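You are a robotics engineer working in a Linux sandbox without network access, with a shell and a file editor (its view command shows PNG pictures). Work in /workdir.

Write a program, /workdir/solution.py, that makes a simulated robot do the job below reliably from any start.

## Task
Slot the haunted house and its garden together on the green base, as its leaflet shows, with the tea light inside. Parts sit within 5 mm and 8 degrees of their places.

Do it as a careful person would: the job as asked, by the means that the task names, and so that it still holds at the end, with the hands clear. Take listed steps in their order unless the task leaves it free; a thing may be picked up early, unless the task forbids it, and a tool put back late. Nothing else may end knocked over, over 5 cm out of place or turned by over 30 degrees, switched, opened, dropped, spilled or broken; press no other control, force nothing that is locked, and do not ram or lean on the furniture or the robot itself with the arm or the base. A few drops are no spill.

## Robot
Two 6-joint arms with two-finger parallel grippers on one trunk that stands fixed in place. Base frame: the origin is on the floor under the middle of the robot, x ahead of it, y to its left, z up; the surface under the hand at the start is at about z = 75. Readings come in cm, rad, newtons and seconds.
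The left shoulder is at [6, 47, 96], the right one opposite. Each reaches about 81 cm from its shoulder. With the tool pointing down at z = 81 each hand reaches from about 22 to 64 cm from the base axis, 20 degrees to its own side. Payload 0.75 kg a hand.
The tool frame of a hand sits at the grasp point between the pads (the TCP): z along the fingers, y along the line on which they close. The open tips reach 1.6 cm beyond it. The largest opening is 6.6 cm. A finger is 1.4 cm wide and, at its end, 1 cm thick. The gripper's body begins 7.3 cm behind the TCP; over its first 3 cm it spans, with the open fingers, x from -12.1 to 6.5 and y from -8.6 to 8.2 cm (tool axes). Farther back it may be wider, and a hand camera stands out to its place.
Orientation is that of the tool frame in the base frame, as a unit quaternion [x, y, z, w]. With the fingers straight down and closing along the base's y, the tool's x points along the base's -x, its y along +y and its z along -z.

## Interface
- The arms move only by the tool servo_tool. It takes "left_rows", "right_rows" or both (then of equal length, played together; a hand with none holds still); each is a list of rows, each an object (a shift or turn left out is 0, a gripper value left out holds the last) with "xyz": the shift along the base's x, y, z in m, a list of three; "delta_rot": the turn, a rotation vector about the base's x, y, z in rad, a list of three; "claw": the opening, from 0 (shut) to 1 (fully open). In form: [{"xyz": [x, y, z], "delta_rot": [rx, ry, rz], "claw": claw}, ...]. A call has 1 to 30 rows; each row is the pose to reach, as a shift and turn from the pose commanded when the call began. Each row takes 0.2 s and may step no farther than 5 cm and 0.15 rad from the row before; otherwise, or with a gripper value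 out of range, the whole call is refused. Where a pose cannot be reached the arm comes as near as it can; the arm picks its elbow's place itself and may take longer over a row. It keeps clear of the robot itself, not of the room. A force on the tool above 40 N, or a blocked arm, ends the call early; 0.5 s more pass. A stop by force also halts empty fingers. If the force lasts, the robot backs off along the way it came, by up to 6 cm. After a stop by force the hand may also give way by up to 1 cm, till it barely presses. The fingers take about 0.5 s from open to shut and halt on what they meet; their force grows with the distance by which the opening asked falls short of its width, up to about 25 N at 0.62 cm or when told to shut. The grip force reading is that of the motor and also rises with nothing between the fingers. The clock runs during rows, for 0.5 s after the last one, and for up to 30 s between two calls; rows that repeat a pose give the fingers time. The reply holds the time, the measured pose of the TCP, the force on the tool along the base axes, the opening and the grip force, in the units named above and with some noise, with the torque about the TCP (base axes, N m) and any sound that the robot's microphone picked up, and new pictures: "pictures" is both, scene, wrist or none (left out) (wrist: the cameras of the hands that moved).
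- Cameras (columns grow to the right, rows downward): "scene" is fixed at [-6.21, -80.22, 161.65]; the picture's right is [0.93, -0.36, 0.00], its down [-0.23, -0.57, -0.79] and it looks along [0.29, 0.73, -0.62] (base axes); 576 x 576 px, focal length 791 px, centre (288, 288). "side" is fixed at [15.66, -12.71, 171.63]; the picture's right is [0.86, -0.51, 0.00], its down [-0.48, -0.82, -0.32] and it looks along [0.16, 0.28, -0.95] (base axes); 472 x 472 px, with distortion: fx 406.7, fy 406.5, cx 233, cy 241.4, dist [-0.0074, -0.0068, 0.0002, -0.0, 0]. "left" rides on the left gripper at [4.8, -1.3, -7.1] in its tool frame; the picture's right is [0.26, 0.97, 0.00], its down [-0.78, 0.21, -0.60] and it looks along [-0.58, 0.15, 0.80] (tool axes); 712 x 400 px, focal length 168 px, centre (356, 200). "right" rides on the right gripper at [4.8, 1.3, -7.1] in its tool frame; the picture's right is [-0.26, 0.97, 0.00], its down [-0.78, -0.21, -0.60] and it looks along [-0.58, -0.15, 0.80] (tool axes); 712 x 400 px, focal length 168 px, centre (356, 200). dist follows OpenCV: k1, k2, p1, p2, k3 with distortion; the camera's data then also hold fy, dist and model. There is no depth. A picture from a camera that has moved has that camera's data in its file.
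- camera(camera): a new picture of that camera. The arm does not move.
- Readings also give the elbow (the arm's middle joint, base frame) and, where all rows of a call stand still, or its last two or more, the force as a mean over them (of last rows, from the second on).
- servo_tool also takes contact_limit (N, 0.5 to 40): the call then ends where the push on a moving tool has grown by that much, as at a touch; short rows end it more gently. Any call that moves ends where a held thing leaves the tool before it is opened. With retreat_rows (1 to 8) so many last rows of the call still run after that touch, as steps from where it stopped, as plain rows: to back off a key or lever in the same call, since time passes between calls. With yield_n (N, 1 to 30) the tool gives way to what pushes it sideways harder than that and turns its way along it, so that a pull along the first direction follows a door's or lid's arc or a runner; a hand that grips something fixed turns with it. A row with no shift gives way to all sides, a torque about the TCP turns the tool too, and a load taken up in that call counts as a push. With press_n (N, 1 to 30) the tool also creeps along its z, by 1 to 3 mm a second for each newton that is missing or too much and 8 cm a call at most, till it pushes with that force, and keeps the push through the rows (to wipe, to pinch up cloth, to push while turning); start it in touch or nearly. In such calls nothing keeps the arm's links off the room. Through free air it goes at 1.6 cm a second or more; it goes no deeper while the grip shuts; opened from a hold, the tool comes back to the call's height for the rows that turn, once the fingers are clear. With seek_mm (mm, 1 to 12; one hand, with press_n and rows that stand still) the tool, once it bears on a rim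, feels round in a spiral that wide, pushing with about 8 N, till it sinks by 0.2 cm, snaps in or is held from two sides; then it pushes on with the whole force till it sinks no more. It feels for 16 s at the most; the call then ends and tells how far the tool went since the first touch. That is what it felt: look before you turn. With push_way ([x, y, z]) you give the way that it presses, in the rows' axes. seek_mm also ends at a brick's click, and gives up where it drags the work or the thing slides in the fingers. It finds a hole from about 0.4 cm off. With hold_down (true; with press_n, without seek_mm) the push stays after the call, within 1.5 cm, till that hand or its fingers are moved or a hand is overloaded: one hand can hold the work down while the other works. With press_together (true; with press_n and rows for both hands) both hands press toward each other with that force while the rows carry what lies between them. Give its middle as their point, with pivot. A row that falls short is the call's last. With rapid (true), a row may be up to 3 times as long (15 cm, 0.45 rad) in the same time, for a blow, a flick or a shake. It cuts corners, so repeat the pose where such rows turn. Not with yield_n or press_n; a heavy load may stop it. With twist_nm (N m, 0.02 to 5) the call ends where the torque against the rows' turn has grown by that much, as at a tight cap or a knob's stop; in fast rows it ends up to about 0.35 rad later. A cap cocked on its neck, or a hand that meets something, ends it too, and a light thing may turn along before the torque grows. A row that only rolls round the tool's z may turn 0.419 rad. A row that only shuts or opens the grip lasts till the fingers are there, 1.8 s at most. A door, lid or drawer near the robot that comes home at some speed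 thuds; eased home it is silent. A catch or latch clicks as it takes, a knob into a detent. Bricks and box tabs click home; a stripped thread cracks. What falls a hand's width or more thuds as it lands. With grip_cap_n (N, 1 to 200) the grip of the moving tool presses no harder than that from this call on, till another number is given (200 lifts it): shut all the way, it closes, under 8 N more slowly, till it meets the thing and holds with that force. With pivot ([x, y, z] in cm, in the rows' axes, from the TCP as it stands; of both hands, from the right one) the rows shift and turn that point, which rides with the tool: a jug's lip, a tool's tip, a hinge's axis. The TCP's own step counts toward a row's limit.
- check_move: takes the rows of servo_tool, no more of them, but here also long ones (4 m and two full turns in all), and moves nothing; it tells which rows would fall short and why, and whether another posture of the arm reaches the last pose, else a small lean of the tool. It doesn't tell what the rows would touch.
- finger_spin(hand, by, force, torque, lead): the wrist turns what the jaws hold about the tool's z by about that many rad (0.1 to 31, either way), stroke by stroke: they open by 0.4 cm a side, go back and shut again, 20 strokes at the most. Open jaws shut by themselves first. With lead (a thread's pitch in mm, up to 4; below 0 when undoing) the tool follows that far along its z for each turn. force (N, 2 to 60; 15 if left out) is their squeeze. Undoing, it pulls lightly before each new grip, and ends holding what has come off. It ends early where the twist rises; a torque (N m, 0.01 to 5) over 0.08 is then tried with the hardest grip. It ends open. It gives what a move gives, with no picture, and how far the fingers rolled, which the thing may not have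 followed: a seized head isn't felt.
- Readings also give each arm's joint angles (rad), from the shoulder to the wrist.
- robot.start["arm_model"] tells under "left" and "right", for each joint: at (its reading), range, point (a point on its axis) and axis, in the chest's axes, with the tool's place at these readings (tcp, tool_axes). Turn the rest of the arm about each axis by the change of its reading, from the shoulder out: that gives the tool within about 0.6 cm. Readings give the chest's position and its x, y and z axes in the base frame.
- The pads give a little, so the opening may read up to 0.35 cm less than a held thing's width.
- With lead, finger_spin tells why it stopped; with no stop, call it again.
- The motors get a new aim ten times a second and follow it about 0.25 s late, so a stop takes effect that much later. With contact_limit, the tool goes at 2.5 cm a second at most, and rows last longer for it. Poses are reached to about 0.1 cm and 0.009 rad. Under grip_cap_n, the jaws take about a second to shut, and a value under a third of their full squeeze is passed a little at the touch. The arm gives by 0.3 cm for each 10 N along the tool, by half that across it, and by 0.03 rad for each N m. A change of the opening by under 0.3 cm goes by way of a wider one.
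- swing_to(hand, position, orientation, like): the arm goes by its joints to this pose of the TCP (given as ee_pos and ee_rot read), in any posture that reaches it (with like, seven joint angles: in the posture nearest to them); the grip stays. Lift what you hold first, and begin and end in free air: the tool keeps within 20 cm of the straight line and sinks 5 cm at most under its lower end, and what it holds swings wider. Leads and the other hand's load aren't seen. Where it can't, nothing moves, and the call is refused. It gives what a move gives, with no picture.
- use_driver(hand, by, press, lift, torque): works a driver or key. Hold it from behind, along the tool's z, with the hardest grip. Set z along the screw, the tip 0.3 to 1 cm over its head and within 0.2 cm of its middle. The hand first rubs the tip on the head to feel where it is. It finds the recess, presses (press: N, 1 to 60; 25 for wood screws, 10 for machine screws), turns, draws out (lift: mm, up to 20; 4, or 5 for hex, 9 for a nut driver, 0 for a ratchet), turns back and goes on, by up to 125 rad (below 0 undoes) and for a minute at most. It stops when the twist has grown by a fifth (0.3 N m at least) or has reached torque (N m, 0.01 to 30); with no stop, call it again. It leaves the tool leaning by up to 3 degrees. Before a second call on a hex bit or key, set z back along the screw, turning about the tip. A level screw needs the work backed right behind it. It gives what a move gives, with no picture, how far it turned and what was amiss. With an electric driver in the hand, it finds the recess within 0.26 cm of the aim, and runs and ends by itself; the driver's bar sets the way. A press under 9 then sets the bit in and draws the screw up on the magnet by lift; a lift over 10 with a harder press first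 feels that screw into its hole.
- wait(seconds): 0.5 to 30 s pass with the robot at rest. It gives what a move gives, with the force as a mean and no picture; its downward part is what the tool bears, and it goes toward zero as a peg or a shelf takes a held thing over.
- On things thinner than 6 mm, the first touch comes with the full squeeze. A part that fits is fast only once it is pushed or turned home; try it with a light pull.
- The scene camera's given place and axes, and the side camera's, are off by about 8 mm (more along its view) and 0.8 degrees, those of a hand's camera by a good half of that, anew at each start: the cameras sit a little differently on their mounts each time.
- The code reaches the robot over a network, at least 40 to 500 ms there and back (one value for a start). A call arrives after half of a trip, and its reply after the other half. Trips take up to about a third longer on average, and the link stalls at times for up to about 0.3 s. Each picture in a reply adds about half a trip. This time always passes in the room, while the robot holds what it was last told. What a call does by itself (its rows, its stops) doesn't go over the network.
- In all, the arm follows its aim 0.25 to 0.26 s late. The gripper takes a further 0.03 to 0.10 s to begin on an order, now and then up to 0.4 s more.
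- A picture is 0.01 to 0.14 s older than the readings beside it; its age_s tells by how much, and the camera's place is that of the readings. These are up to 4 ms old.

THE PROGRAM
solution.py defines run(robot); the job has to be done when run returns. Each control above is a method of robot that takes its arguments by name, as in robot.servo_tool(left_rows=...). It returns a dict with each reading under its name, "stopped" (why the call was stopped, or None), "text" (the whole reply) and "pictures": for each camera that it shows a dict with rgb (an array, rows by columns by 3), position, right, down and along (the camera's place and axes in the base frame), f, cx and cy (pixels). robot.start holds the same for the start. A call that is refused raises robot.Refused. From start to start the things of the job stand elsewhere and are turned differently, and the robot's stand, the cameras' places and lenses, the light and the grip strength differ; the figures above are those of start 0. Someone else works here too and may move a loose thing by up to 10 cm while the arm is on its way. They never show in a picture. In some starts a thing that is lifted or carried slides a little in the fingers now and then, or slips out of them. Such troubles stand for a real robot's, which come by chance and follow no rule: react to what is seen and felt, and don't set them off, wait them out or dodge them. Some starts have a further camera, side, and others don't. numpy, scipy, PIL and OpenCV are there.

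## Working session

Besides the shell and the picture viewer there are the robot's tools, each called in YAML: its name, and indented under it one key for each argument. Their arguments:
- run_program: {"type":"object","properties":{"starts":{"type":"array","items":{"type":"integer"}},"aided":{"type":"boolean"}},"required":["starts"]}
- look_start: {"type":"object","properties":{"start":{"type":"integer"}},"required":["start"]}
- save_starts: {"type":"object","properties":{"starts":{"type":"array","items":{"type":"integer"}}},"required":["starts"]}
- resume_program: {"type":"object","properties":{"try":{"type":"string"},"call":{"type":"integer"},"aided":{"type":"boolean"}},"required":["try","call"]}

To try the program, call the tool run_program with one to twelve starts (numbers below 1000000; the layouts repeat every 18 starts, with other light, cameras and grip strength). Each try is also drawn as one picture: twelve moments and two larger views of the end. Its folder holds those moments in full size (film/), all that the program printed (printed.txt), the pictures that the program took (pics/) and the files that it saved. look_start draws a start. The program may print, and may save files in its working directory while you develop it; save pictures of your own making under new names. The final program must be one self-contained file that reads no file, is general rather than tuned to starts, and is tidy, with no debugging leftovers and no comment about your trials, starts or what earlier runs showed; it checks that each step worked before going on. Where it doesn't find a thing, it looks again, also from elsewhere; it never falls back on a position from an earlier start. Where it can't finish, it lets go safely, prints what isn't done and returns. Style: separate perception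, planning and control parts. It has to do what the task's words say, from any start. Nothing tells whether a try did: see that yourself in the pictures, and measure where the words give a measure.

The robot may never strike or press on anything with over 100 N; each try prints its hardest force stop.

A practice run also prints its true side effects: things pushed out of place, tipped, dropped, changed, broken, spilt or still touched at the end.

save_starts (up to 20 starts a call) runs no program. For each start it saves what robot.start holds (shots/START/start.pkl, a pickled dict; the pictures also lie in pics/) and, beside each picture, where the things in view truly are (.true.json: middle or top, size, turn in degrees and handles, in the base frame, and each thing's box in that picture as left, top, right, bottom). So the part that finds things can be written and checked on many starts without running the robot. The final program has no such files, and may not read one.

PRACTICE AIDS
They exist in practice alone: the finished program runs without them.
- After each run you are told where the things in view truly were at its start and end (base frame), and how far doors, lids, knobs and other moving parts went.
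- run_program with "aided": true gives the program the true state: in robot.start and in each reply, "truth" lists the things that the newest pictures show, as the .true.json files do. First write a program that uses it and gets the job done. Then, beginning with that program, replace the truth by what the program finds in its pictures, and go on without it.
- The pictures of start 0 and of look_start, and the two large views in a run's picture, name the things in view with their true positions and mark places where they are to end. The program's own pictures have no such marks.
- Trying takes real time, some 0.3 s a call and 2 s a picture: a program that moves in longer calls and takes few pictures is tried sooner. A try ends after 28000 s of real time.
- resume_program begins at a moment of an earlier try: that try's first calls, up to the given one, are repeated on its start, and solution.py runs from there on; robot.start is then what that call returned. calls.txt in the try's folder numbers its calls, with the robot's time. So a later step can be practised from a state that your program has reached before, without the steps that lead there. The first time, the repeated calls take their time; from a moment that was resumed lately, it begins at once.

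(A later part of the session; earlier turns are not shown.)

```bash
cd /workdir; cat dev/src/m2*.py
```

```text
# ==================================================================================================
# Perception
# ==================================================================================================

JOINT_OFFSET = np.radians([0.6, 0.6, 0.6, 1.6, 1.6, 4.5])
JOINT_DRIFT = 0.0015
MOUNT_ERROR = spread(0.3, 0.4)
ON_TABLE = spread((0.5, 0.5, 0.02), (0.05, 0.05, 3))
IN_SLOT = spread((0.02, 0.05, 0.04), (0.5, 1.2, 0.5))
NEAR = 0.4


def eye(side):
    return side + " eye"


def tone(rgb, black=12):
    """Log brightness and two log colour ratios; differences near the black level count little."""
    logs = np.log(np.maximum(rgb, 0) + black)
    return np.stack([logs.mean(-1), logs[..., 0] - logs[..., 1], logs[..., 2] - logs[..., 1]], -1)


def shaded(materials, rise):
    """The colours of materials on faces whose normals have this upward part."""
    return COLOURS[materials] * (0.62 + 0.38 * np.maximum(rise, -0.2))[..., None]


def lens_of(picture):
    return (float(picture["f"]), np.array([picture["cx"], picture["cy"]]) - 0.5,
            np.array(picture["rgb"].shape[1::-1]))


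def blur_of(rgb):
    """The width in pixels of a sharp edge in this picture, as the search for edges will see it."""
    fine, coarse = (np.hypot(*np.gradient(cv2.GaussianBlur(rgb.mean(2), (0, 0), width))) for width in (0.6, 2))
    ridges = (coarse > np.percentile(coarse, 97)) & (fine >= 0.9 * cv2.dilate(fine, np.ones((3, 3))))
    ratio = np.percentile(fine[ridges] / coarse[ridges], 30)
    return float(np.clip(np.sqrt((4 - 0.6 ** 2) / max(ratio ** 2 - 1, 1)), 0.7, 1.4))


class View:
    """The picture of one hand's camera, or a planned one, with the readings that belong to it."""

    def __init__(self, world, side, picture=None):
        self.side, self.joints, self.gaps = side, dict(world.joints), dict(world.gaps)
        self.focal, self.middle, self.size = world.lens[side]
        self.rgb = None if picture is None else world.balanced(side, picture["rgb"].astype(np.float32))
        self.blur = 1.0 if picture is None else blur_of(self.rgb)

    def project(self, points):
        return points[..., :2] / np.maximum(points[..., 2:], NEAR) * self.focal + self.middle

    def holds(self, pixels, margin=0):
        return ((pixels >= margin) & (pixels <= self.size - 1 - margin)).all(-1)

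    def sample(self, pixels):
        pixels = pixels.astype(np.float32)
        return cv2.remap(self.rgb, pixels[..., 0], pixels[..., 1], cv2.INTER_LINEAR,
                         borderMode=cv2.BORDER_REPLICATE)


class World:
    """A Kalman filter over the poses of all things, the arms' joint errors and the camera mounts.

    Each thing has a pose in its parent: the table (None), another thing or a hand.
    """

    def __init__(self, start):
        chest = np.round(start["chest position"])
        self.chains = {side: Chain(start["arm_model"][side], chest) for side in SIDES}
        self.lens = {side: lens_of(start["pictures"][side]) for side in SIDES}
        self.joints, self.gaps, self.seen_at = {}, {}, {}
        self.parent, self.local, self.gain = {}, {}, {}
        self.offset = {side: np.zeros(6) for side in SIDES}
        self.drift = {side: np.zeros(6) for side in SIDES}
        names = [*SIDES, *(side + " drift" for side in SIDES), *map(eye, SIDES), *SHAPES]
        self.index = {name: slice(6 * k, 6 * k + 6) for k, name in enumerate(names)}
        self.cov = np.zeros((6 * len(names), 6 * len(names)))
        for side in SIDES:
            self.loosen(side, JOINT_OFFSET)
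            self.loosen(side + " drift", np.full(6, JOINT_DRIFT))
            self.put(eye(side), side, CAMERA_MOUNT[side], MOUNT_ERROR)
        self.read(start)

    def copy(self):
        twin = copy.copy(self)
        for name in ("parent", "local", "offset", "drift", "cov", "joints", "gaps"):
            setattr(twin, name, getattr(self, name).copy())
        return twin

    def adopt(self, twin):
        self.__dict__.update(twin.__dict__)

    def read(self, reply):
        for side in SIDES:
            self.joints[side] = np.array(reply[side + "_joint angles"])[Chain.JOINTS]
            self.gaps[side] = reply[side + "_finger_gap"]

    def balanced(self, side, rgb):
        """A picture with its camera's exposure and cast taken out, as judged by the base's green."""
        pixels = rgb[::3, ::3].reshape(-1, 3)
        red, green, blue = pixels.T
        lawn = pixels[(green > 70) & (green > 1.06 * red) & (green > 1.45 * blue) & (green < 2.4 * blue)]
        if len(lawn) > 400:
            gain = COLOURS[GREEN] / np.median(lawn, axis=0)
            self.gain[side] = 0.6 * self.gain.get(side, gain) + 0.4 * gain
        return rgb * self.gain.get(side, np.float32(1))

    def things(self):
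        return [name for name in SHAPES if name in self.local]

    def held(self, side):
        return next((name for name in self.things() if self.parent[name] == side), None)

    def supposing(self, side, joints):
        """A copy of the world in which an arm has truly got to these joints."""
        twin = self.copy()
        twin.joints[side] = joints - self.error(side)
        return twin

    def put(self, name, parent, local, doubt, about=np.eye(4)):
        """Sets a pose afresh, with deviations along the axes of the frame `about` in the thing."""
        self.parent[name], self.local[name] = parent, local
        self.cov[self.index[name], :] = self.cov[:, self.index[name]] = 0
        self.loosen(name, doubt, about)

    def loosen(self, name, doubt, about=np.eye(4)):
        carry = adjoint(about)
        self.cov[self.index[name], self.index[name]] += carry @ np.diag(doubt ** 2) @ carry.T

    def attach(self, name, parent):
        """Gives a thing another parent and leaves it where it is."""
        rows, span = self.relative_rows(name, parent), self.index[name]
        self.parent[name], self.local[name] = parent, self.within(name, parent)
        self.cov[span, :] = rows @ self.cov
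        self.cov[:, span] = self.cov @ rows.T

    def forget(self, name):
        self.local.pop(name, None)
        self.parent.pop(name, None)

    def age(self):
        """Lets the part of the joint errors that depends on posture fade with the arms' travel."""
        for side in SIDES:
            travel = np.abs(self.joints[side] - self.seen_at.get(side, self.joints[side]))
            keep = np.exp(-travel.max() / 0.4) * np.where(travel > 0, 0.93, 0.99)
            rows = self.index[side + " drift"]
            self.drift[side] = self.drift[side] * keep
            self.cov[rows, :] *= keep[:, None]
            self.cov[:, rows] *= keep
            self.loosen(side + " drift", JOINT_DRIFT * np.sqrt(1 - keep ** 2))
            self.seen_at[side] = self.joints[side]

    def error(self, side):
        """What has to be added to an arm's joint readings."""
        return self.offset[side] + self.drift[side]

    def true_joints(self, side, view=None):
        return (view or self).joints[side] + self.error(side)

    def frame(self, name, view=None):
        """The pose in the base frame, now or at the time of a view."""
        if name is None:
            return np.eye(4)
        if name in SIDES:
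            return self.chains[name].forward(self.true_joints(name, view))
        return self.frame(self.parent[name], view) @ self.local[name]

    def within(self, name, other, view=None):
        return inverse(self.frame(other, view)) @ self.frame(name, view)

    def _twist_rows(self, name, view):
        rows = np.zeros((6, len(self.cov)))
        while name is not None and name not in SIDES:
            rows[:, self.index[name]] = adjoint(self.frame(name, view))
            name = self.parent[name]
        if name is not None:
            twists = self.chains[name].twists(self.true_joints(name, view))
            rows[:, self.index[name]] = rows[:, self.index[name + " drift"]] = twists
        return rows

    def relative_rows(self, name, other, view=None):
        """How the state moves a thing, in its own frame, as seen from another."""
        rows = self._twist_rows(name, view) - self._twist_rows(other, view)
        return adjoint(inverse(self.frame(name, view))) @ rows

    def nudge(self, change):
        for side in SIDES:
            self.offset[side] = self.offset[side] + change[self.index[side]]
            self.drift[side] = self.drift[side] + change[self.index[side + " drift"]]
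        for name in self.local:
            self.local[name] = self.local[name] @ from_twist(change[self.index[name]])

    def absorb(self, rows, twist, information):
        """Takes in a fitted relative twist, which already honours the prior, and its information."""
        gain = self.cov @ rows.T
        prior = rows @ gain + 1e-12 * np.eye(6)
        self.nudge(gain @ np.linalg.solve(prior, twist))
        self.cov = self.cov - gain @ np.linalg.solve(np.eye(6) + information @ prior, information) @ gain.T
        self.cov = (self.cov + self.cov.T) / 2

    def solids(self, name, view=None):
        """The solids of a thing or of a hand's fingers, with their poses in its frame."""
        if name in SIDES:
            return finger_solids((view or self).gaps[name])
        return [(solid, np.eye(4)) for solid in SHAPES[name].solids]

    def scene(self, view):
        """All that the camera of a view may see, as (name, solid, pose in the base frame)."""
        items = [(None, STAND, np.eye(4))]
        for name in [*self.things(), *SIDES]:
            frame = self.frame(name, view)
            items += [(name, solid, frame @ local) for solid, local in self.solids(name, view)]
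        for side in SIDES:
            if side != view.side:
                frame = self.frame(side, view)
                items += [(side, solid, frame) for solid in (*PALM, CAMERA_HOUSING[side])]
                items.append((side, FOREARM, self.chains[side].forearm(self.true_joints(side, view))))
        return items


def clipped(loop):
    """The part of a polygon, in a camera's frame, that lies in front of the camera."""
    kept = []
    for start, end in zip(np.roll(loop, 1, 0), loop):
        if (start[2] > NEAR) != (end[2] > NEAR):
            kept.append(start + (end - start) * (NEAR - start[2]) / (end[2] - start[2]))
        if end[2] > NEAR:
            kept.append(end)
    return np.array(kept)


def render(view, camera, items, pixels, fineness=3):
    """For each pixel: the index of the item that shows there (or -1), its material, rise and depth."""
    item_at, material = np.full(len(pixels), -1), np.full(len(pixels), OPEN)
    rise, depth = np.ones(len(pixels)), np.full(len(pixels), np.inf)
    rays = np.c_[(pixels - view.middle) / view.focal, np.ones(len(pixels))]
    to_camera = inverse(camera)
    for index, (_, solid, frame) in enumerate(items):
        relative = to_camera @ frame
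        corners = apply(relative, solid.corners)
        if corners[:, 2].max() <= NEAR:
            continue
        whole, flat = corners[:, 2].min() > NEAR, view.project(corners)
        chosen = np.arange(len(pixels))
        if whole:
            (left, top), (right, bottom) = flat.min(0), flat.max(0)
            chosen = np.flatnonzero((pixels[:, 0] >= left) & (pixels[:, 0] <= right) &
                                    (pixels[:, 1] >= top) & (pixels[:, 1] <= bottom))
        if not len(chosen):
            continue
        origin = pixels[chosen].min(0) - 1
        cells = np.round((pixels[chosen] - origin) * fineness).astype(int)
        canvas = np.zeros(cells.max(0)[::-1] + 2, np.uint8)
        lens = inverse(relative)[:3, 3]
        height = solid.normal @ lens - solid.offset
        order = np.lexsort((-np.linalg.norm(solid.centre - lens, axis=1) * (solid.layer == SIDE_LAYER),
                            solid.layer))
        for face in order[height[order] > 0]:
            span = slice(solid.first[face], solid.first[face + 1])
            loop = flat[span] if whole else clipped(corners[span])
            if len(loop):
                loop = loop if whole else view.project(loop)
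                cv2.fillPoly(canvas, [np.round((loop - origin) * fineness * 8).astype(np.int32)],
                             int(face) + 1, shift=3)
        faces = canvas[cells[:, 1], cells[:, 0]].astype(int) - 1
        chosen, faces = chosen[faces >= 0], faces[faces >= 0]
        slope = -((solid.normal @ relative[:3, :3].T)[faces] * rays[chosen]).sum(1)
        distance = np.clip(height[faces] / np.maximum(slope, 1e-6), corners[:, 2].min(), corners[:, 2].max())
        nearer = distance < depth[chosen]
        chosen, faces = chosen[nearer], faces[nearer]
        depth[chosen], item_at[chosen], material[chosen] = distance[nearer], index, solid.material[faces]
        rise[chosen] = (solid.normal @ frame[2, :3])[faces]
    return item_at, material, rise, depth


@dataclass
class Edges:
    """Points on the visible edges of one thing, and the colours expected on their two sides."""

    pixel: np.ndarray
    normal: np.ndarray
    rows: np.ndarray
    weight: np.ndarray
    colour: np.ndarray
    known: np.ndarray


PROBES = np.array([-3.4, -2.6, -1.85, -1.1, -0.4, 0.4, 1.1, 1.85, 2.6, 3.4])
BORDERS = (PROBES[1:] + PROBES[:-1]) / 2
INSIDE = len(PROBES) // 2 - 1


def blurred_edges(colour, blur):
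    """From the colours at the probes: where an edge shows through the blur, its contrast, and the
    shares that the probes have in the colours to its two sides."""
    offsets, steps = np.linspace(-1, 1, 21), np.diff(colour, axis=1)
    slope = np.exp(-0.5 * ((offsets[:, None] - BORDERS) / blur) ** 2) @ steps
    peak = np.linalg.norm(slope, axis=2).argmax(1)
    steepest = slope[np.arange(len(peak)), peak]
    contrast = np.linalg.norm(steepest, axis=1)
    contrast *= (abs(offsets[peak]) < 0.95) & ((steepest * steps[:, INSIDE]).sum(1) > 0.45 * contrast ** 2)
    flanks = offsets[peak, None, None] + [[-1.5], [1.5]]
    return offsets[peak], contrast, np.diff(ndtr((np.r_[-99, BORDERS, 99] - flanks) / blur))


def visible_edges(world, view, name):
    """Where the model expects clear edges of a thing; `rows` tells how its twist shifts each."""
    items, camera = world.scene(view), world.frame(eye(view.side), view)
    to_camera, pieces = inverse(camera), []
    for index, (owner, solid, frame) in enumerate(items):
        if owner == name and solid.material[0] != HIDDEN:
            relative = to_camera @ frame
            facing = solid.normal @ inverse(relative)[:3, 3] > solid.offset
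            chosen = facing[solid.edge_face] & (solid.material[solid.edge_face] != OPEN)
            pieces.append(np.c_[apply(relative, solid.edge_point[chosen]),
                                solid.edge_step[chosen] @ relative[:3, :3].T,
                                solid.material[solid.edge_face[chosen]], np.full(chosen.sum(), index)])
    table = np.concatenate(pieces)
    table = table[(table[:, 2] > 1.5) & view.holds(view.project(table[:, :3]), 5)]
    point, step, (own_material, own_item) = table[:, :3], table[:, 3:6], table[:, 6:].T
    pixel = view.project(point)
    run = view.project(point + step / 2) - view.project(point - step / 2)
    normal = unit(np.c_[-run[:, 1], run[:, 0]])
    probes = pixel[:, None] + PROBES[:, None] * normal[:, None]
    item, material, rise, _ = (found.reshape(-1, len(PROBES))
                               for found in render(view, camera, items, probes.reshape(-1, 2)))
    material = np.where(material == PAPER, OPEN, material) if name != "leaflet" else material
    colour = shaded(material, rise)
    bias, contrast, blend = blurred_edges(colour, view.blur)
    good = ((item[:, INSIDE] == own_item) & (material[:, INSIDE] == own_material) & (contrast > 22) &
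            (material[:, INSIDE] != material[:, INSIDE + 1]) & (material[:, 1:-1] != HIDDEN).all(1))
    pull = np.c_[normal * view.focal, -(normal * (pixel - view.middle)).sum(1)] / point[:, 2:]
    to_thing = inverse(world.frame(name, view)) @ camera
    pull = pull @ to_thing[:3, :3].T
    rows = np.c_[pull, np.cross(apply(to_thing, point), pull)]
    weight = np.minimum(np.linalg.norm(run, axis=1) / 3, 2) * np.clip(contrast / 80, 0.3, 1)
    known = (blend * (material != OPEN)[:, None]).sum(2) > 0.7
    return Edges(*(column[good] for column in (
        pixel + bias[:, None] * normal, normal, rows, weight, blend @ colour, known)))


TONE_ERROR = np.array([0.36, 0.14, 0.165])


def edge_candidates(view, edges, reach, most=4):
    """The offsets along each normal at which the picture has an edge, and how well each fits."""
    offsets = np.arange(-2 * reach - 5, 2 * reach + 6) / 2
    line = edges.pixel[:, None] + offsets[:, None] * edges.normal[:, None]
    along = (edges.normal[:, ::-1] * [1, -1])[:, None]
    profile = sum(view.sample(line + shift * along) for shift in (-0.8, 0, 0.8)) / 3
    slope = 2 * np.linalg.norm(gaussian_filter1d(profile, 1.2, axis=1, order=1), axis=2)
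    before, at, after = slope[:, 3:-5], slope[:, 4:-4], slope[:, 5:-3]
    tones = tone(gaussian_filter1d(profile, 0.8, axis=1), 30)
    misfit = np.stack([tones[:, 1:-7], tones[:, 7:-1]], 2) - tone(edges.colour, 30)[:, None]
    cost = (((misfit / TONE_ERROR) ** 2).sum(3) * edges.known[:, None]).sum(2) / 2
    step_cost = (((misfit[:, :, 0] - misfit[:, :, 1]) / TONE_ERROR) ** 2).sum(2)
    cost += np.where(edges.known.all(1)[:, None], step_cost / 2, cost + 0.5)
    brightness = (profile[:, 4:-4].mean(2) + 40) / 140
    fit = np.exp(-cost / 2) * np.clip((at / brightness - 5) / 14, 0, 1) * ((at > before) & (at >= after))
    place = offsets[4:-4] + 0.25 * (before - after) / np.minimum(before - 2 * at + after, -1e-6)
    best = np.argsort(-fit, axis=1)[:, :most]
    return np.take_along_axis(place, best, 1), np.take_along_axis(fit, best, 1)


EDGE_NOISE = 0.55
CLUTTER = 0.06
INDEPENDENT_EDGES = 45
MODEL_ERROR = np.diag(spread(0.012, 0.05) ** 2)


def fit_twist(edges, places, fits, prior, start, explore):
    """The twist that lays the edges on most of their candidates, by soft matching.

    `places` count from the twist zero. With `explore`, it sets out from many draws of the prior.
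    Returns the twist, its information, how well each edge is matched and the log likelihood.
    """
    rows, weight = edges.rows, edges.weight * min(1.0, INDEPENDENT_EDGES / edges.weight.sum())
    squares = (rows[:, :, None] * rows[:, None]).reshape(len(rows), 36)
    stiffness = np.linalg.inv(prior)
    twists, widths = start[None], [1.0, 0.7, EDGE_NOISE, EDGE_NOISE, EDGE_NOISE]
    if explore:
        draws = np.random.default_rng(0).standard_normal((explore, 6)) @ np.linalg.cholesky(prior).T
        twists, widths = np.r_[twists, draws], [3.0, 2.2, 1.5] + widths
    for width in widths:
        pull = fits * np.exp(-0.5 * ((places - (twists @ rows.T)[..., None]) / width) ** 2)
        total = pull.sum(2) + CLUTTER
        match = 1 - CLUTTER / total
        likelihood = np.log(total / CLUTTER) @ weight - 0.5 * ((twists @ stiffness) * twists).sum(1)
        if width < 2 and len(twists) > 12:
            best = np.argsort(-likelihood)[:max(12, len(twists) // 2)]
            twists, pull, total, match, likelihood = (
                array[best] for array in (twists, pull, total, match, likelihood))
        information = ((match * weight) @ squares).reshape(-1, 6, 6) / width ** 2
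        demand = ((pull * places).sum(2) / total * weight) @ rows / width ** 2
        twists = np.linalg.solve(information + stiffness, demand[..., None])[..., 0]
    best = likelihood.argmax()
    return twists[best], information[best], match[best], likelihood[best]


@dataclass
class Sighting:
    """How many edges of a thing a view should show, and which share of them it does."""

    amount: float = 0.0
    share: float = 0.0

    def __bool__(self):
        return bool(self.amount >= 6 and self.share >= 0.42 + 1.2 / self.amount)


def track(world, view, name):
    """Fits a thing's edges to a view; where they fit, the world learns from it."""
    rows = world.relative_rows(name, eye(view.side), view)
    prior = rows @ world.cov @ rows.T + 1e-12 * np.eye(6)
    gain = world.cov @ rows.T @ np.linalg.inv(prior)
    twist, trial, sighting = np.zeros(6), world, Sighting()
    for attempt in range(5):
        edges = visible_edges(trial, view, name)
        if edges.weight.sum() < 4:
            return Sighting(edges.weight.sum())
        doubt = np.percentile(np.sqrt(((edges.rows @ prior) * edges.rows).sum(1)), 80)
        reach = int(np.clip(2.5 * doubt / (1 + attempt) + 2, 3, 22))
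        places, fits = edge_candidates(view, edges, reach)
        explore = int(min(25 * doubt, 120)) if doubt > 0.8 and attempt < 2 else 0
        fitted, information, match, _ = fit_twist(
            edges, places + (edges.rows @ twist)[:, None], fits, prior, twist, explore)
        shift, twist = np.abs(edges.rows @ (fitted - twist)).mean(), fitted
        sighting = Sighting(edges.weight.sum(), match @ edges.weight / edges.weight.sum())
        if shift < 0.45:
            break
        trial = world.copy()
        trial.nudge(gain @ twist)
    if sighting:
        world.absorb(rows, twist, information @ np.linalg.inv(np.eye(6) + MODEL_ERROR @ information))
    return sighting


BOARDS = ("base", "wall rack", "garden rack")
BENCH = np.array([(17.0, -40.0), (72.0, 52.0)])
COLOUR_SPREAD = np.array([0.34, 0.11, 0.12])


def ground(world, spots):
    """The height of the table, or of the board on it, at these places."""
    spots = np.c_[np.atleast_2d(spots)[:, :2], np.zeros(len(np.atleast_2d(spots)))]
    height = np.full(len(spots), TABLE_Z)
    for name in BOARDS:
        if name in world.local:
            local = apply(inverse(world.frame(name)), spots)[:, :2]
            height[(np.abs(local) < SHAPES[name].corners.max(0)[:2]).all(1)] = TABLE_Z + BOARD
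    return height


class Evidence:
    """How much better than by chance, or by the known things, a material explains each pixel."""

    def __init__(self, world, view):
        self.view, self.maps = view, {}
        self.camera = world.frame(eye(view.side), view)
        self.tones = tone(cv2.GaussianBlur(view.rgb, (0, 0), 0.7))
        cells = np.clip((self.tones - [2.4, -1.6, -1.6]) / COLOUR_SPREAD, 0, 31.9).astype(int)
        counts = np.bincount((cells @ [1024, 32, 1]).ravel(), minlength=32 ** 3).reshape(32, 32, 32)
        density = gaussian_filter(counts / counts.sum(), 0.8)[tuple(np.moveaxis(cells, -1, 0))]
        pixels = np.stack(np.meshgrid(*(np.arange(0, size, 2) + 0.5 for size in view.size)), -1)
        _, material, rise, depth = (
            found.reshape(pixels.shape[:2]).repeat(2, 0).repeat(2, 1)
            for found in render(view, self.camera, world.scene(view), pixels.reshape(-1, 2), 1))
        self.depth = cv2.erode(depth.astype(np.float32), np.ones((3, 3)))
        expected, explained = tone(shaded(material, rise)), 0
        for shift in ((0, 0), (3, 0), (-3, 0), (0, 3), (0, -3)):
            known = np.roll(material != OPEN, shift, (0, 1))
            explained = np.maximum(explained, known * self._density(np.roll(expected, shift, (0, 1))))
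        self.chance = density + explained + 2e-4 + 0.01 * (material == PAPER)

    def _density(self, expected):
        return np.exp(-0.5 * (((self.tones - expected) / COLOUR_SPREAD) ** 2).sum(-1)) / 15.7

    def map(self, material, rise):
        if (material, rise) not in self.maps:
            density = self._density(tone(shaded(material, np.array(rise))))
            self.maps[material, rise] = np.log(0.2 + np.minimum(0.8 * density / self.chance, 12))
        return self.maps[material, rise]

    def weigh(self, skin, rest, shifts, floor=-np.inf):
        """The evidence for a surface in this pose at each of these shifts, and its visible area."""
        points, normals = apply(rest, skin[:, :3]), skin[:, 3:6] @ rest[:3, :3].T
        result = np.zeros((2, len(shifts)))
        looks = np.where(normals[:, 2] > -0.8, 3 * skin[:, 6] + np.round(2 * np.maximum(normals[:, 2], 0)), -1)
        for look in np.unique(looks[looks >= 0]).astype(int):
            chosen = looks == look
            rays = (points[chosen] + (shifts - self.camera[:3, 3])[:, None]).astype(np.float32)
            seen = rays @ self.camera[:3, :3].astype(np.float32)
            pixels = self.view.project(seen)
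            column, row = np.moveaxis(np.clip(pixels + 0.5, 0, self.view.size - 1).astype(int), -1, 0)
            weight = np.maximum(-(unit(rays) * normals[chosen]).sum(2), 0) * skin[chosen, 7]
            weight *= self.view.holds(pixels) & (seen[..., 2] > 2) & (seen[..., 2] < self.depth[row, column] + 0.8)
            evidence = np.maximum(self.map(look // 3, look % 3 / 2)[row, column], floor)
            result += (weight * evidence).sum(1), weight.sum(1)
        return result


def contents(name):
    """The plates that come in a rack, with their places in it."""
    return {plate: place for plate, (rack, place) in RACKED.items() if rack == name}


def full_skin(name):
    """The surface of a thing together with that of its contents."""
    skins = [SHAPES[name].skin]
    for plate, place in contents(name).items():
        skin = SHAPES[plate].skin[::4]
        skins.append(np.c_[apply(place, skin[:, :3]), skin[:, 3:6] @ place[:3, :3].T, skin[:, 6], 12 * skin[:, 7]])
    return np.concatenate(skins)


def thinned(skin, count):
    return skin[np.random.default_rng(0).permutation(len(skin))[:count]]


def likely_poses(world, evidences, name, bounds, most=5):
    """The poses on the bench, within these bounds, in which a thing best explains the colours."""
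    shape, skin, found = SHAPES[name], full_skin(name), []
    pitch = np.clip(shape.radius / 12, 0.3, 1.0)
    spots = np.stack(np.meshgrid(*(np.arange(low, high, pitch) for low, high in bounds.T)), -1).reshape(-1, 2)
    spots = np.c_[spots, np.full(len(spots), TABLE_Z) if name in BOARDS else ground(world, spots)]
    rough = sum(evidence.weigh(thinned(skin, 50), resting(shape, shape.rests[0], yaw), spots[::2], 0)[0]
                for evidence in evidences for yaw in ((0,) if shape.round else (0, 90)))
    near = np.zeros(len(spots), bool)
    for _ in range(4):
        distance = np.linalg.norm(spots - spots[::2][rough.argmax()], axis=1)
        near |= distance < 0.25 * shape.radius + 1.5 * pitch
        rough[distance[::2] < 0.5 * shape.radius + 1] = -1
    skin = thinned(skin, 220)
    for tip in shape.rests:
        for yaw in np.arange(0, 360 if tip or not shape.round else 1, 20 if shape.round else 8):
            rest = resting(shape, tip, yaw)
            total, area = sum(evidence.weigh(skin, rest, spots[near]) for evidence in evidences)
            found += [(total[k], area[k], moved(rest, spots[near][k])) for k in np.argsort(-total)[:8]]
    kept = []
    for total, area, frame in sorted(found, key=lambda entry: -entry[0]):
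        if len(kept) < most and total > 0.1 * area > 0 and all(
                mismatch(shape, frame, other) > 0.4 * shape.radius for other in kept):
            kept.append(frame)
    return kept


def mismatch(shape, first, second):
    """How far two poses of a shape are apart at most, apart from its symmetry."""
    points = shape.corners * [0, 0, 1] if shape.round else shape.corners
    return min(np.linalg.norm(apply(first @ pose(yaw=yaw), points) - apply(second, points), axis=1).max()
               for yaw in ((0,) if shape.kind == "fixture" else (0, 180)))


def lay(world, name, frame, shift=0.3, turn=5.0):
    """Enters a thing as lying at about this pose."""
    shape = SHAPES[name]
    centre = pose(*apply(frame, shape.centre))
    wobble = {"pumpkin": 4.0, "plate": 4.0}.get(shape.kind, 0.08)
    doubt = spread((shift, shift, 0.02 + 0.03 * wobble), (wobble, wobble, turn))
    world.put(name, None, frame, doubt, inverse(frame) @ centre)
    for plate, place in contents(name).items():
        if plate not in world.local:
            world.put(plate, name, place, IN_SLOT)


def find(world, views, name, around=None, radius=13.0):
    """Searches views for a thing, all over the bench or around a place, and enters it if it is there."""
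    shape, blank = SHAPES[name], world.copy()
    for thing in [name, *(plate for plate in contents(name) if world.parent.get(plate) == name)]:
        blank.forget(thing)
    bounds = BENCH if around is None else np.clip(around[:2] + [[-radius], [radius]], *BENCH)
    evidences, best = [Evidence(blank, view) for view in views], (0.0, None)
    for frame in likely_poses(blank, evidences, name, bounds):
        trial = blank.copy()
        lay(trial, name, frame, np.clip(shape.radius / 16, 0.3, 1.0), 12 if shape.round else 4)
        sightings = [track(trial, view, name) for view in views]
        amount = sum(sighting.amount for sighting in sightings)
        matched = sum(sighting.amount * sighting.share for sighting in sightings if sighting)
        for evidence in evidences:
            evidence.camera = trial.frame(eye(evidence.view.side), evidence.view)
        total, area = sum(evidence.weigh(full_skin(name), trial.frame(name), np.zeros((1, 3)))[:, 0]
                          for evidence in evidences)
        if matched > max(0.45 * amount, 4 * shape.radius) and total > 0.3 * area:
            best = max(best, (total * matched / amount, trial), key=lambda entry: entry[0])
    if best[1] is not None:
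        world.adopt(best[1])
    return best[1] is not None
```

```bash
cd /workdir; cat dev/src/m3*.py dev/src/m4*.py
```

```text
# ==================================================================================================
# Planning
# ==================================================================================================

FREE = 2.5
STEEPEST = 52.0
TABLE = box(-50, 150, -150, 150, TABLE_Z - 10, TABLE_Z, HIDDEN)
UNSEEN = (box(0, 150, -150, 150, TABLE_Z, TABLE_Z + 13, HIDDEN), box(58, 150, -150, 150, TABLE_Z, 101, HIDDEN))
NEIGHBOURS = box(-20, 30, -60, -17, -BOARD, 3.0, HIDDEN)
GRIP_AXES = pose(yaw=90, roll=180)
HAND_DOWN = pose(yaw=180, roll=180)


def outline_points(solids, pitch):
    points = np.concatenate([np.r_[solid.corners, solid.edge_point] for solid in solids])
    return points[np.unique(np.round(points / pitch), axis=0, return_index=True)[1]]


FINGER_POINTS = {sign: np.r_[FINGERS[sign][0].corners, outline_points(FINGERS[sign], 1.0)] for sign in (-1, 1)}
PALM_POINTS = {side: outline_points([*PALM, CAMERA_HOUSING[side]], 1.5) for side in SIDES}
FOREARM_POINTS = outline_points([FOREARM], 3.0)


def other(side):
    return SIDES[1 - SIDES.index(side)]


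def reachable(chain, tool):
    """The joints for a tool pose, if they stay off their limits and off a straight elbow or wrist."""
    joints = chain.solve(tool)
    if joints is None or joints[4] < 0.3 or stretch(chain, tool) > 0.98:
        return None
    return joints if (np.abs(joints - chain.limits.mean(1)) < np.ptp(chain.limits, axis=1) / 2 - 0.14).all() else None


def stretch(chain, tool):
    """The share of the arm's length that a tool pose takes."""
    length = np.linalg.norm(chain.elbow - chain.shoulder) + np.linalg.norm(chain.wrist - chain.elbow)
    return np.linalg.norm(apply(tool @ inverse(chain.tool), chain.wrist) - chain.shoulder) / length


class Obstacles:
    """What one arm has to keep clear of: convex blocks, each with a margin, and points on the parts."""

    def __init__(self, world, side, without=None, with_other_arm=True):
        self.side, self.chain = side, world.chains[side]
        self.blocks = [(np.eye(4), TABLE, 0.0), (np.eye(4), STAND, 0.0)]
        clouds = [np.zeros((1, 3))]
        if "leaflet" in world.local:
            self.blocks.append((inverse(world.frame("garden rack")), NEIGHBOURS, 0.0))
        else:
            self.blocks += [(np.eye(4), solid, 0.0) for solid in UNSEEN]
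        for name in world.things():
            shape = SHAPES[name]
            if shape.kind == "fixture":
                self.blocks.append((inverse(world.frame(name)), shape.solids[0], 0.7 * (name == "leaflet")))
            elif name != without and world.parent[name] != side:
                clouds.append(apply(world.frame(name), shape.points))
        self.points = np.concatenate(clouds)
        self.tree = cKDTree(self.points)
        if with_other_arm:
            self.add_arm(world, other(side))

    def add_arm(self, world, side):
        tool = world.frame(side)
        pieces = finger_solids(world.gaps[side]) + [(solid, np.eye(4)) for solid in (*PALM, CAMERA_HOUSING[side])]
        self.blocks += [(inverse(tool @ local), solid, 0.5) for solid, local in pieces]
        self.blocks.append((inverse(world.chains[side].forearm(world.true_joints(side))), FOREARM, 1.5))

    def _from_blocks(self, points):
        return min(solid.distance(apply(frame, points)).min() - margin for frame, solid, margin in self.blocks)

    def part_clearance(self, name, frame):
        points = apply(frame, SHAPES[name].points[::2])
        return min(self._from_blocks(points), self.tree.query(points, distance_upper_bound=6)[0].min())

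    def clearance(self, joints, gap, also=np.zeros((0, 3))):
        """The least distance of hand and forearm from the obstacles and from some further points."""
        tool = self.chain.forward(joints)
        hand = np.concatenate([PALM_POINTS[self.side]] +
                              [FINGER_POINTS[sign] + [0, sign * gap / 2, 0] for sign in (-1, 1)])
        least = self._from_blocks(np.r_[apply(tool, hand), apply(self.chain.forearm(joints), FOREARM_POINTS)])
        points = apply(inverse(tool), np.r_[self.points, also])
        points = points[(np.abs(points - [-3, 0, -10]) < [14, 13, 16]).all(1)]
        if len(points):
            pieces = finger_solids(gap) + [(solid, np.eye(4)) for solid in (*PALM, CAMERA_HOUSING[self.side])]
            least = min(least, *(solid.distance(points - local[:3, 3]).min() for solid, local in pieces))
        return least


class Traveller:
    """Finds ways through free air for one arm and what it holds."""

    def __init__(self, world, side, gap=None, with_other_arm=True):
        self.chain, self.start = world.chains[side], world.true_joints(side)
        self.gap = max(world.gaps[side], gap or 0)
        self.obstacles = Obstacles(world, side, with_other_arm=with_other_arm)
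        self.load = world.held(side)
        self.grip = world.local.get(self.load)

    def clearance(self, joints):
        least = self.obstacles.clearance(joints, self.gap)
        if self.load:
            least = min(least, self.obstacles.part_clearance(self.load, self.chain.forward(joints) @ self.grip))
        return least

    def raised(self, tool, height):
        """The joints for a pose this much higher, drawn towards the shoulder where the reach is short."""
        inward = unit((self.chain.shoulder - tool[:3, 3]) * [1, 1, 0])
        for draw in (0, 0.05, 0.12, 0.25, 0.5, 1.0):
            lifted = moved(tool, height * (UP + draw * inward))
            if stretch(self.chain, lifted) < 0.986:
                return self.chain.solve(lifted)
        return None

    def free_above(self, tool, least=0.0):
        """The joints for the lowest pose above a tool pose that lies in free air, or else the freest."""
        best = (-np.inf, None)
        for height in np.arange(least, least + 17, 1.0):
            joints = self.raised(tool, height)
            if joints is not None:
                best = max(best, (min(self.clearance(joints), FREE), joints), key=lambda entry: entry[0])
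                if best[0] >= FREE:
                    break
        return best[1]

    def _is_clear(self, stations, needed):
        for start, end in zip(stations, stations[1:]):
            count = int(np.abs((end - start) * [60, 60, 45, 25, 25, 12]).max() / 1.5) + 2
            shares = np.random.default_rng(0).permutation(np.linspace(0, 1, count))
            if any(self.clearance(start + share * (end - start)) < needed for share in shares):
                return False
        return True

    def route(self, goal):
        """Stations in joint space that lead to the goal, by way of higher poses or a detour if need be."""
        needed = min(FREE - 0.5, self.clearance(self.start) - 0.3, self.clearance(goal) - 0.3)
        draws = np.random.default_rng(0).standard_normal((16, 6)) * [0.3, 0.2, 0.3, 0.3, 0.3, 0.3]
        high = [0.5, 0, 0, 0.5, 0.5, 0.5] * (self.start + goal) + [0, -0.3, 1.7, 0, 0, 0]
        detours = [[parking(self.chain)], *([high + draw] for draw in draws if high[4] + draw[4] > 0.3)]
        for between, height in itertools.product([[], *detours], (0, 92, 97, 102, 108, 114)):
            tops = [self.raised(tool, height - tool[2, 3]) if height > (tool := self.chain.forward(end))[2, 3]
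                    else end for end in (self.start, goal)]
            if all(top is not None for top in tops):
                stations = [self.start, tops[0], *between, tops[1], goal]
                if self._is_clear(stations, needed):
                    return stations[1:]
        return None


def parking(chain):
    """The joints at which an arm is out of the other's way."""
    return chain.solve(moved(HAND_DOWN, chain.shoulder + [24, -np.sign(chain.shoulder[1]) * 8, 10]))


@dataclass
class Place:
    """A pose for a part, given in a parent, and the height above it at which the part is first guided."""

    parent: str
    local: np.ndarray
    entry: float = 0.0
    final: bool = False

    def frame(self, world):
        return world.frame(self.parent) @ self.local


def final_place(name):
    return Place("base", STEPS[name], ENTRY.get(name, TAB_DEPTH), True)


def opening(name, releasing=False):
    """The gap with which the fingers come to a part, or leave it."""
    shape = SHAPES[name]
    return min(MAX_GAP, shape.width + ((2.4, 1.1) if shape.round else (1.6, 0.8))[releasing])


def grips(name):
    """The ways to hold a part, as the tool's pose in the part's frame and a cost."""
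    shape = SHAPES[name]
    reach = pose(*((0.5 if shape.round else 0.0) * UP - TIP))
    limit, askew = (99, (0, -25, 25)) if shape.kind == "pumpkin" else (45, (0,))
    return [(pose(0, y, z, roll=tilt) @ GRIP_AXES @ pose(yaw=twist) @ reach, 0.7 * rank + abs(twist) / 5)
            for rank, (y, z) in enumerate(shape.pinches) for twist in askew
            for tilt in range(-limit, limit + 1, 18 if twist else 9)]


def spins(name):
    """The turns about its own z that leave a part as it is."""
    return [pose(yaw=yaw) for yaw in range(0, 360, 15 if SHAPES[name].round else 180)]


def levelled(name, frame):
    """The pose of a round part, spun so that its y is level."""
    rise = frame[2, :2]
    if SHAPES[name].round and np.linalg.norm(rise) > 0.2:
        return frame @ pose(yaw=np.degrees(np.arctan2(rise[1], rise[0])))
    return frame


class Handling:
    """Rates the ways in which the arms can take a part from a pose or leave it there."""

    def __init__(self, world, name, frame, taking):
        self.name, self.frame, self.chains = name, levelled(name, frame), world.chains
        self.gap = opening(name, not taking)
        self.obstacles = {side: Obstacles(world, side, name, with_other_arm=False) for side in SIDES}
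        self.own = apply(self.frame, SHAPES[name].points)
        self.spins, self.rated = spins(name), {}

    def postures(self, side, grip):
        """The spins at which an arm reaches a grip, each with a cost that leaves out the obstacles."""
        chain, found = self.chains[side], []
        for spin in self.spins:
            tool = self.frame @ spin @ grip
            lean = angle_between(tool[:3, 2], -UP)
            joints = reachable(chain, tool) if lean < STEEPEST and abs(tool[2, 1]) < 0.2 else None
            if joints is not None:
                cost = ((lean / 25) ** 2 + (tool[2, 1] / 0.1) ** 2 + 0.08 * joints[5] ** 2 +
                        (max(stretch(chain, tool) - 0.94, 0) / 0.03) ** 2 + (max(0.7 - joints[4], 0) / 0.3) ** 2)
                found.append((cost, joints, self.frame @ spin))
        return sorted(found, key=lambda entry: entry[0])

    def best(self, side, grip):
        """The least cost of a grip, and the part's pose with the spin that gives it."""
        key, best = (side, grip.tobytes()), (np.inf, None)
        if key not in self.rated:
            for cost, joints, frame in self.postures(side, grip):
                if cost < best[0]:
                    cost += self._crowding(side, joints, frame @ grip, best[0] - cost)
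                    best = min(best, (cost, frame), key=lambda entry: entry[0])
            self.rated[key] = best
        return self.rated[key]

    def _crowding(self, side, joints, tool, bound):
        obstacles, cost = self.obstacles[side], 0.0
        for height in (0, 1.5, 3.5, 6):
            joints = self.chains[side].solve(moved(tool, height * UP)) if height else joints
            if joints is None:
                return np.inf
            around = obstacles.clearance(joints, self.gap)
            if around < -0.1 or obstacles.clearance(joints, self.gap, self.own) < 0.03:
                return np.inf
            cost = max(cost, 5 * max(1.3 - around, 0) ** 2 + 30 * max(0.35 - around, 0))
            if cost > bound:
                break
        return cost


def best_leg(source, target, choices):
    """The cheapest of the (side, grip, cost) choices that suits both ends, as (cost, side, grip)."""
    bounds = []
    for side, grip, cost in choices:
        ends = [end.postures(side, grip)[:1] for end in (source, target) if end]
        if all(ends):
            bounds.append((cost + sum(end[0][0] for end in ends), side, grip, cost))
    best = (np.inf, None, None)
    for bound, side, grip, cost in sorted(bounds, key=lambda entry: entry[0]):
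        if bound < best[0]:
            total = cost + sum(end.best(side, grip)[0] for end in (source, target) if end)
            best = min(best, (total, side, grip), key=lambda entry: entry[0])
    return best


def spare_slots(world, name):
    """Free slots or holes of the base in which a part can stand for a while."""
    shape = SHAPES[name]
    half, lowest = shape.foot
    places = {"plate": [Place("base", pose(x, y, -TAB_DEPTH - lowest), TAB_DEPTH)
                        for x, y, length in sorted(SLOTS["base"], key=lambda slot: -slot[2]) if length >= half],
              "pumpkin": [Place("base", pose(x, y), PEG) for x, y in HOLES["base"]]}.get(shape.kind, [])
    obstacles = Obstacles(world, SIDES[0], name, with_other_arm=False)
    return [place for place in places
            if obstacles.tree.query(apply(place.frame(world), shape.points))[0].min() > 0.8]


def spare_ground(world, name, most=5):
    """Free, even spots on the boards where a part can lie for a while."""
    shape, found = SHAPES[name], []
    obstacles = Obstacles(world, SIDES[0], name, with_other_arm=False)
    support = 2.0 if shape.round else shape.radius - 1.5
    for board in BOARDS:
        half_x, half_y = SHAPES[board].corners.max(0)[:2] - support - 0.5
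        pits = [(x, y + along) for x, y, half in SLOTS[board] for along in np.linspace(-half, half, 7)]
        pits += [*HOLES[board], *([(3, 0), *arc(3, 0, 2)] if board == "base" else [])]
        for spot in itertools.product(np.arange(-half_x, half_x, 1.0), np.arange(-half_y, half_y, 1.0)):
            centre = apply(world.frame(board), [*spot, 1.5])
            room = obstacles.tree.query(centre)[0] - shape.radius
            if room > 1.5 and (not shape.round or np.linalg.norm(np.subtract(pits, spot), axis=1).min() > 1.9):
                far = max(np.linalg.norm(centre - world.chains[side].shoulder) for side in SIDES)
                found.append((far - 2 * min(room, 5), board, spot, centre))
    kept = []
    for _, board, spot, centre in sorted(found, key=lambda entry: entry[0]):
        if len(kept) < most and all(np.linalg.norm(centre - entry[2]) > 6 for entry in kept):
            kept.append((board, spot, centre))
    rests = [(48, yaw) for yaw in range(0, 360, 90)] if shape.kind == "pumpkin" else [(0, 0)]
    return [Place(board, pose(*spot) @ resting(shape, *rest)) for board, spot, _ in kept for rest in rests]


@dataclass
class Transfer:
    """One arm takes a part from `source` with a grip and leaves it at a place."""

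    side: str
    grip: np.ndarray
    source: np.ndarray
    place: Place


RELAY_COST = 7.0
STRANDED = 100.0


def plan_transfer(world, name):
    """The next move of a part: to its final place or, where no grip serves both ends, to a spare one."""
    holder = world.parent[name] if world.parent[name] in SIDES else None
    any_grip = [(side, grip, cost) for side in SIDES for grip, cost in grips(name)]
    first = [(holder, inverse(world.local[name]), 0)] if holder else any_grip
    source = None if holder else Handling(world, name, world.frame(name), True)
    final = final_place(name)
    goal = Handling(world, name, final.frame(world), False)
    best = (*best_leg(source, goal, first), goal, final)
    for spares, surcharge in ((spare_slots, RELAY_COST), (spare_ground, RELAY_COST + 4)):
        if best[0] > surcharge + 4 and (spares is spare_slots or SHAPES[name].kind != "plate"):
            for place in spares(world, name):
                stop = Handling(world, name, place.frame(world), True)
                cost, side, grip = best_leg(source, stop, first)
                if cost + surcharge < best[0] and (holder or mismatch(SHAPES[name], stop.frame, source.frame) > 1):
                    cost += surcharge + min(best_leg(stop, goal, any_grip)[0], STRANDED)
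                    best = min(best, (cost, side, grip, stop, place), key=lambda option: option[0])
    cost, side, grip, target, place = best
    if not np.isfinite(cost):
        return None
    local = inverse(world.frame(place.parent)) @ target.best(side, grip)[1]
    return Transfer(side, grip, source and source.best(side, grip)[1], replace(place, local=local))


def sight_line(side):
    """A frame at a hand's camera whose z points at the part of the picture that the fingers leave free."""
    return pose(*CAMERA_MOUNT[side][:3, 3], pitch=-12)


def viewpoints(world, side, target, obstacles, elevations=(25, 42, 60), distances=(17, 22, 29)):
    """For each direction, the nearest reachable and free pose from which a camera looks at a point."""
    for elevation, azimuth in itertools.product(elevations, range(0, 360, 30)):
        for distance, spin in itertools.product(distances, (180, 0, 90, -90)):
            sight = pose(*target, yaw=azimuth, pitch=-90 - elevation) @ pose(z=-distance, yaw=spin)
            tool = sight @ inverse(sight_line(side))
            joints = reachable(world.chains[side], tool)
            if (joints is not None and abs(joints[3]) < 1.4 and stretch(world.chains[side], tool) < 0.96 and
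                    obstacles.clearance(joints, MAX_GAP) > FREE + 0.7):
                yield joints
                break


def blur_left(world, side, joints, name):
    """How uncertain a part's corners would still be after a look from these joints."""
    twin = world.supposing(side, joints)
    twin.gaps[side] = MAX_GAP
    edges = visible_edges(twin, View(twin, side), name)
    weight = edges.weight * np.where(edges.known.all(1), 1, 0.5)
    weight *= min(1.0, INDEPENDENT_EDGES / (weight.sum() + 1e-9))
    shape = SHAPES[name]
    carry = adjoint(pose(*shape.centre))
    prior = carry @ np.diag(spread((0.3 if shape.round else 0.1, 0.3, 0.3), 4) ** 2) @ carry.T
    after = np.linalg.inv(np.linalg.inv(prior) + (edges.rows.T * weight) @ edges.rows / EDGE_NOISE ** 2)
    corners = shape.corners * [0, 0, 1] if shape.round else shape.corners
    pull = np.concatenate([np.broadcast_to(np.eye(3), (len(corners), 3, 3)), -skew(corners)], axis=2)
    return np.sqrt(np.einsum("nij,jk,nik->", pull, after, pull) / len(corners))


def best_viewpoints(world, side, name, obstacles):
    """Joints from which an arm can look at a part, the most telling first."""
    target, now = apply(world.frame(name), SHAPES[name].centre), world.true_joints(side)
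    found = list(viewpoints(world, side, target, obstacles))
    if world.gaps[side] > MAX_GAP - 0.5 and obstacles.clearance(now, MAX_GAP) > FREE:
        found.append(now)
    return sorted(found, key=lambda joints: blur_left(world, side, joints, name) + 0.008 * np.abs(joints - now).max())


# ==================================================================================================
# Control
# ==================================================================================================

DEAD_BAND = np.array([5.0, 11.0, 6.5, 3.0, 2.7, 6.0]) / 1000
SCATTER = np.array([2.2, 2.5, 3.0, 2.2, 2.6, 3.2]) / 1000
ENCODER_STEP = 0.00153
ROW_SHIFT, ROW_TURN, ROWS_PER_CALL = 3.5, 0.125, 21


class Arms:
    """Moves the arms through joint angles, and takes up the play of each joint as it reverses.

    `aim` holds the readings at which an arm would rest if nothing touched it, and `play` how far each
    joint's command stands off that.
    """

    def __init__(self, robot, world):
        self.robot, self.world, self.reply = robot, world, robot.start
        self.aim = dict(world.joints)
        self.play = {side: np.zeros(6) for side in SIDES}

    def _call(self, **arguments):
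        self.reply = self.robot.servo_tool(**arguments)
        self.world.read(self.reply)
        return self.reply

    def pictures(self, sides):
        """Views of the hands' cameras, with the arms at rest."""
        reply = self._call(pictures="wrist", **{side + "_rows": [{"xyz": [0, 0, 0]}] for side in sides})
        self.world.age()
        return [View(self.world, side, reply["pictures"][side]) for side in sides]

    def grip(self, side, gap):
        self._call(**{side + "_rows": [{"xyz": [0, 0, 0], "claw": gap / MAX_GAP}] * 2})

    def _send(self, side, commands, gap=None, **options):
        """Plays commanded joints, from the present ones on. Returns whether nothing stopped the arm."""
        chain, tools = self.world.chains[side], []
        for last, command in zip(commands, commands[1:]):
            step = to_twist(inverse(chain.forward(last)) @ chain.forward(command))
            count = int(max(np.linalg.norm(step[:3]) / 4.2, np.linalg.norm(step[3:]) / 0.14)) + 1
            tools += [chain.forward(joints) for joints in np.linspace(last, command, count + 1)[1:]]
        origin = chain.forward(commands[0])
        for first in range(0, len(tools), ROWS_PER_CALL):
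            batch = tools[first:first + ROWS_PER_CALL]
            rows = [{"xyz": list((tool - origin)[:3, 3] / 100),
                     "delta_rot": list(to_twist(tool @ inverse(origin))[3:])} for tool in batch]
            if gap is not None:
                rows[0]["claw"] = gap / MAX_GAP
            if self._call(**{side + "_rows": rows}, **options)["stopped"]:
                return False
            origin = batch[-1]
        return True

    def follow(self, side, path, gap=None, pressing=False, **options):
        """Takes an arm through true joints, one for each row. Returns whether nothing stopped it.

        When pressing, the arm is taken to stand off its aim by contact rather than by friction.
        """
        before, play = self.world.joints[side], self.play[side]
        aim = self.aim[side] if pressing else before
        commands = [aim + play]
        for joints in path - self.world.error(side):
            moving = np.abs(joints - aim) > 0.45 * ENCODER_STEP
            play = np.where(moving, np.sign(joints - aim) * DEAD_BAND, play)
            aim = np.where(moving, joints, aim)
            commands.append(aim + play)
        done = self._send(side, commands, gap, **options)
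        after = self.world.joints[side]
        if not pressing:
            stuck = np.abs(after - before) < 1.5 * ENCODER_STEP
            play = np.where(stuck, np.clip(commands[-1] - after, -DEAD_BAND, DEAD_BAND), play)
        self.aim[side] = aim if pressing and done else after
        self.play[side] = play if done else np.zeros(6)
        return done

    def relax(self, side):
        """Takes the push off an arm, so that nothing springs when the fingers open."""
        self._send(side, [self.aim[side] + self.play[side], self.world.joints[side]])
        self.aim[side], self.play[side] = self.world.joints[side], np.zeros(6)

    def travel(self, side, stations, gap=None):
        """Goes through stations in joint space at an even pace, and ends gently."""
        chain, last, path = self.world.chains[side], self.world.true_joints(side), []
        for station in stations:
            tools = [chain.forward(joints) for joints in np.linspace(last, station, 25)]
            steps = np.array([to_twist(inverse(first) @ second) for first, second in zip(tools, tools[1:])])
            rows = 24 * (np.linalg.norm(steps.reshape(-1, 2, 3), axis=2) / [ROW_SHIFT, ROW_TURN]).max()
            if rows > 0.02:
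                path += list(np.linspace(last, station, int(rows) + 2)[1:])
            last = station
        path = path or [last]
        if len(path) > 2:
            path.insert(-1, 0.3 * path[-2] + 0.7 * path[-1])
        return self.follow(side, path, gap) and np.linalg.norm(self.miss(side, chain.forward(last))[:3]) < 3

    def line(self, side, tool, pace=1.0, pressing=False, **options):
        """Moves the tool straight to a pose, by `pace` cm a row."""
        chain = self.world.chains[side]
        start = chain.forward(self.aim[side] + self.world.error(side)) if pressing else self.world.frame(side)
        step = to_twist(inverse(start) @ tool)
        count = int(max(np.linalg.norm(step[:3]) / pace, np.linalg.norm(step[3:]) / 0.06)) + 1
        path = [chain.solve(start @ from_twist(step * share)) for share in np.linspace(0, 1, count + 1)[1:]]
        return all(joints is not None for joints in path) and self.follow(side, path, None, pressing, **options)

    def miss(self, side, tool, about=np.eye(4)):
        """The twist that is left to a tool pose, in a frame that rides with the tool."""
        return to_twist(inverse(self.world.frame(side) @ about) @ tool @ about)

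    def _correction(self, side, miss, about, tolerance):
        """The turns that best remove a miss, given that each joint that moves adds some scatter."""
        world = self.world
        effect = adjoint(inverse(world.frame(side) @ about)) @ world.chains[side].twists(world.true_joints(side))
        effect, miss, options = effect / tolerance[:, None], miss / tolerance, []
        for chosen in itertools.product((0, 1), repeat=6):
            used = effect * chosen
            turns = np.linalg.solve(used.T @ used + np.eye(6) / 0.15 ** 2, used.T @ miss)
            scatter = SCATTER * np.where(turns * self.play[side] < 0, 1.4, 1)
            options.append((((used @ turns - miss) ** 2).sum() + ((used * scatter) ** 2).sum(), turns))
        return min(options, key=lambda option: option[0])[1]

    def settle(self, side, tool, about, tolerance, tries=4):
        """Corrects by the joint readings. Returns the miss that is left, in units of the tolerance."""
        for attempt in range(tries + 1):
            miss = self.miss(side, tool, about)
            left = np.abs(miss / tolerance).max()
            if left < 1 or attempt == tries:
                return left
            if np.linalg.norm(miss[:3]) > 0.8 or np.linalg.norm(miss[3:]) > 0.1:
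                self.line(side, tool, 0.7)
            else:
                turns = self._correction(side, miss, about, tolerance)
                if not turns.any():
                    return left
                self.follow(side, [self.world.true_joints(side) + turns])
```

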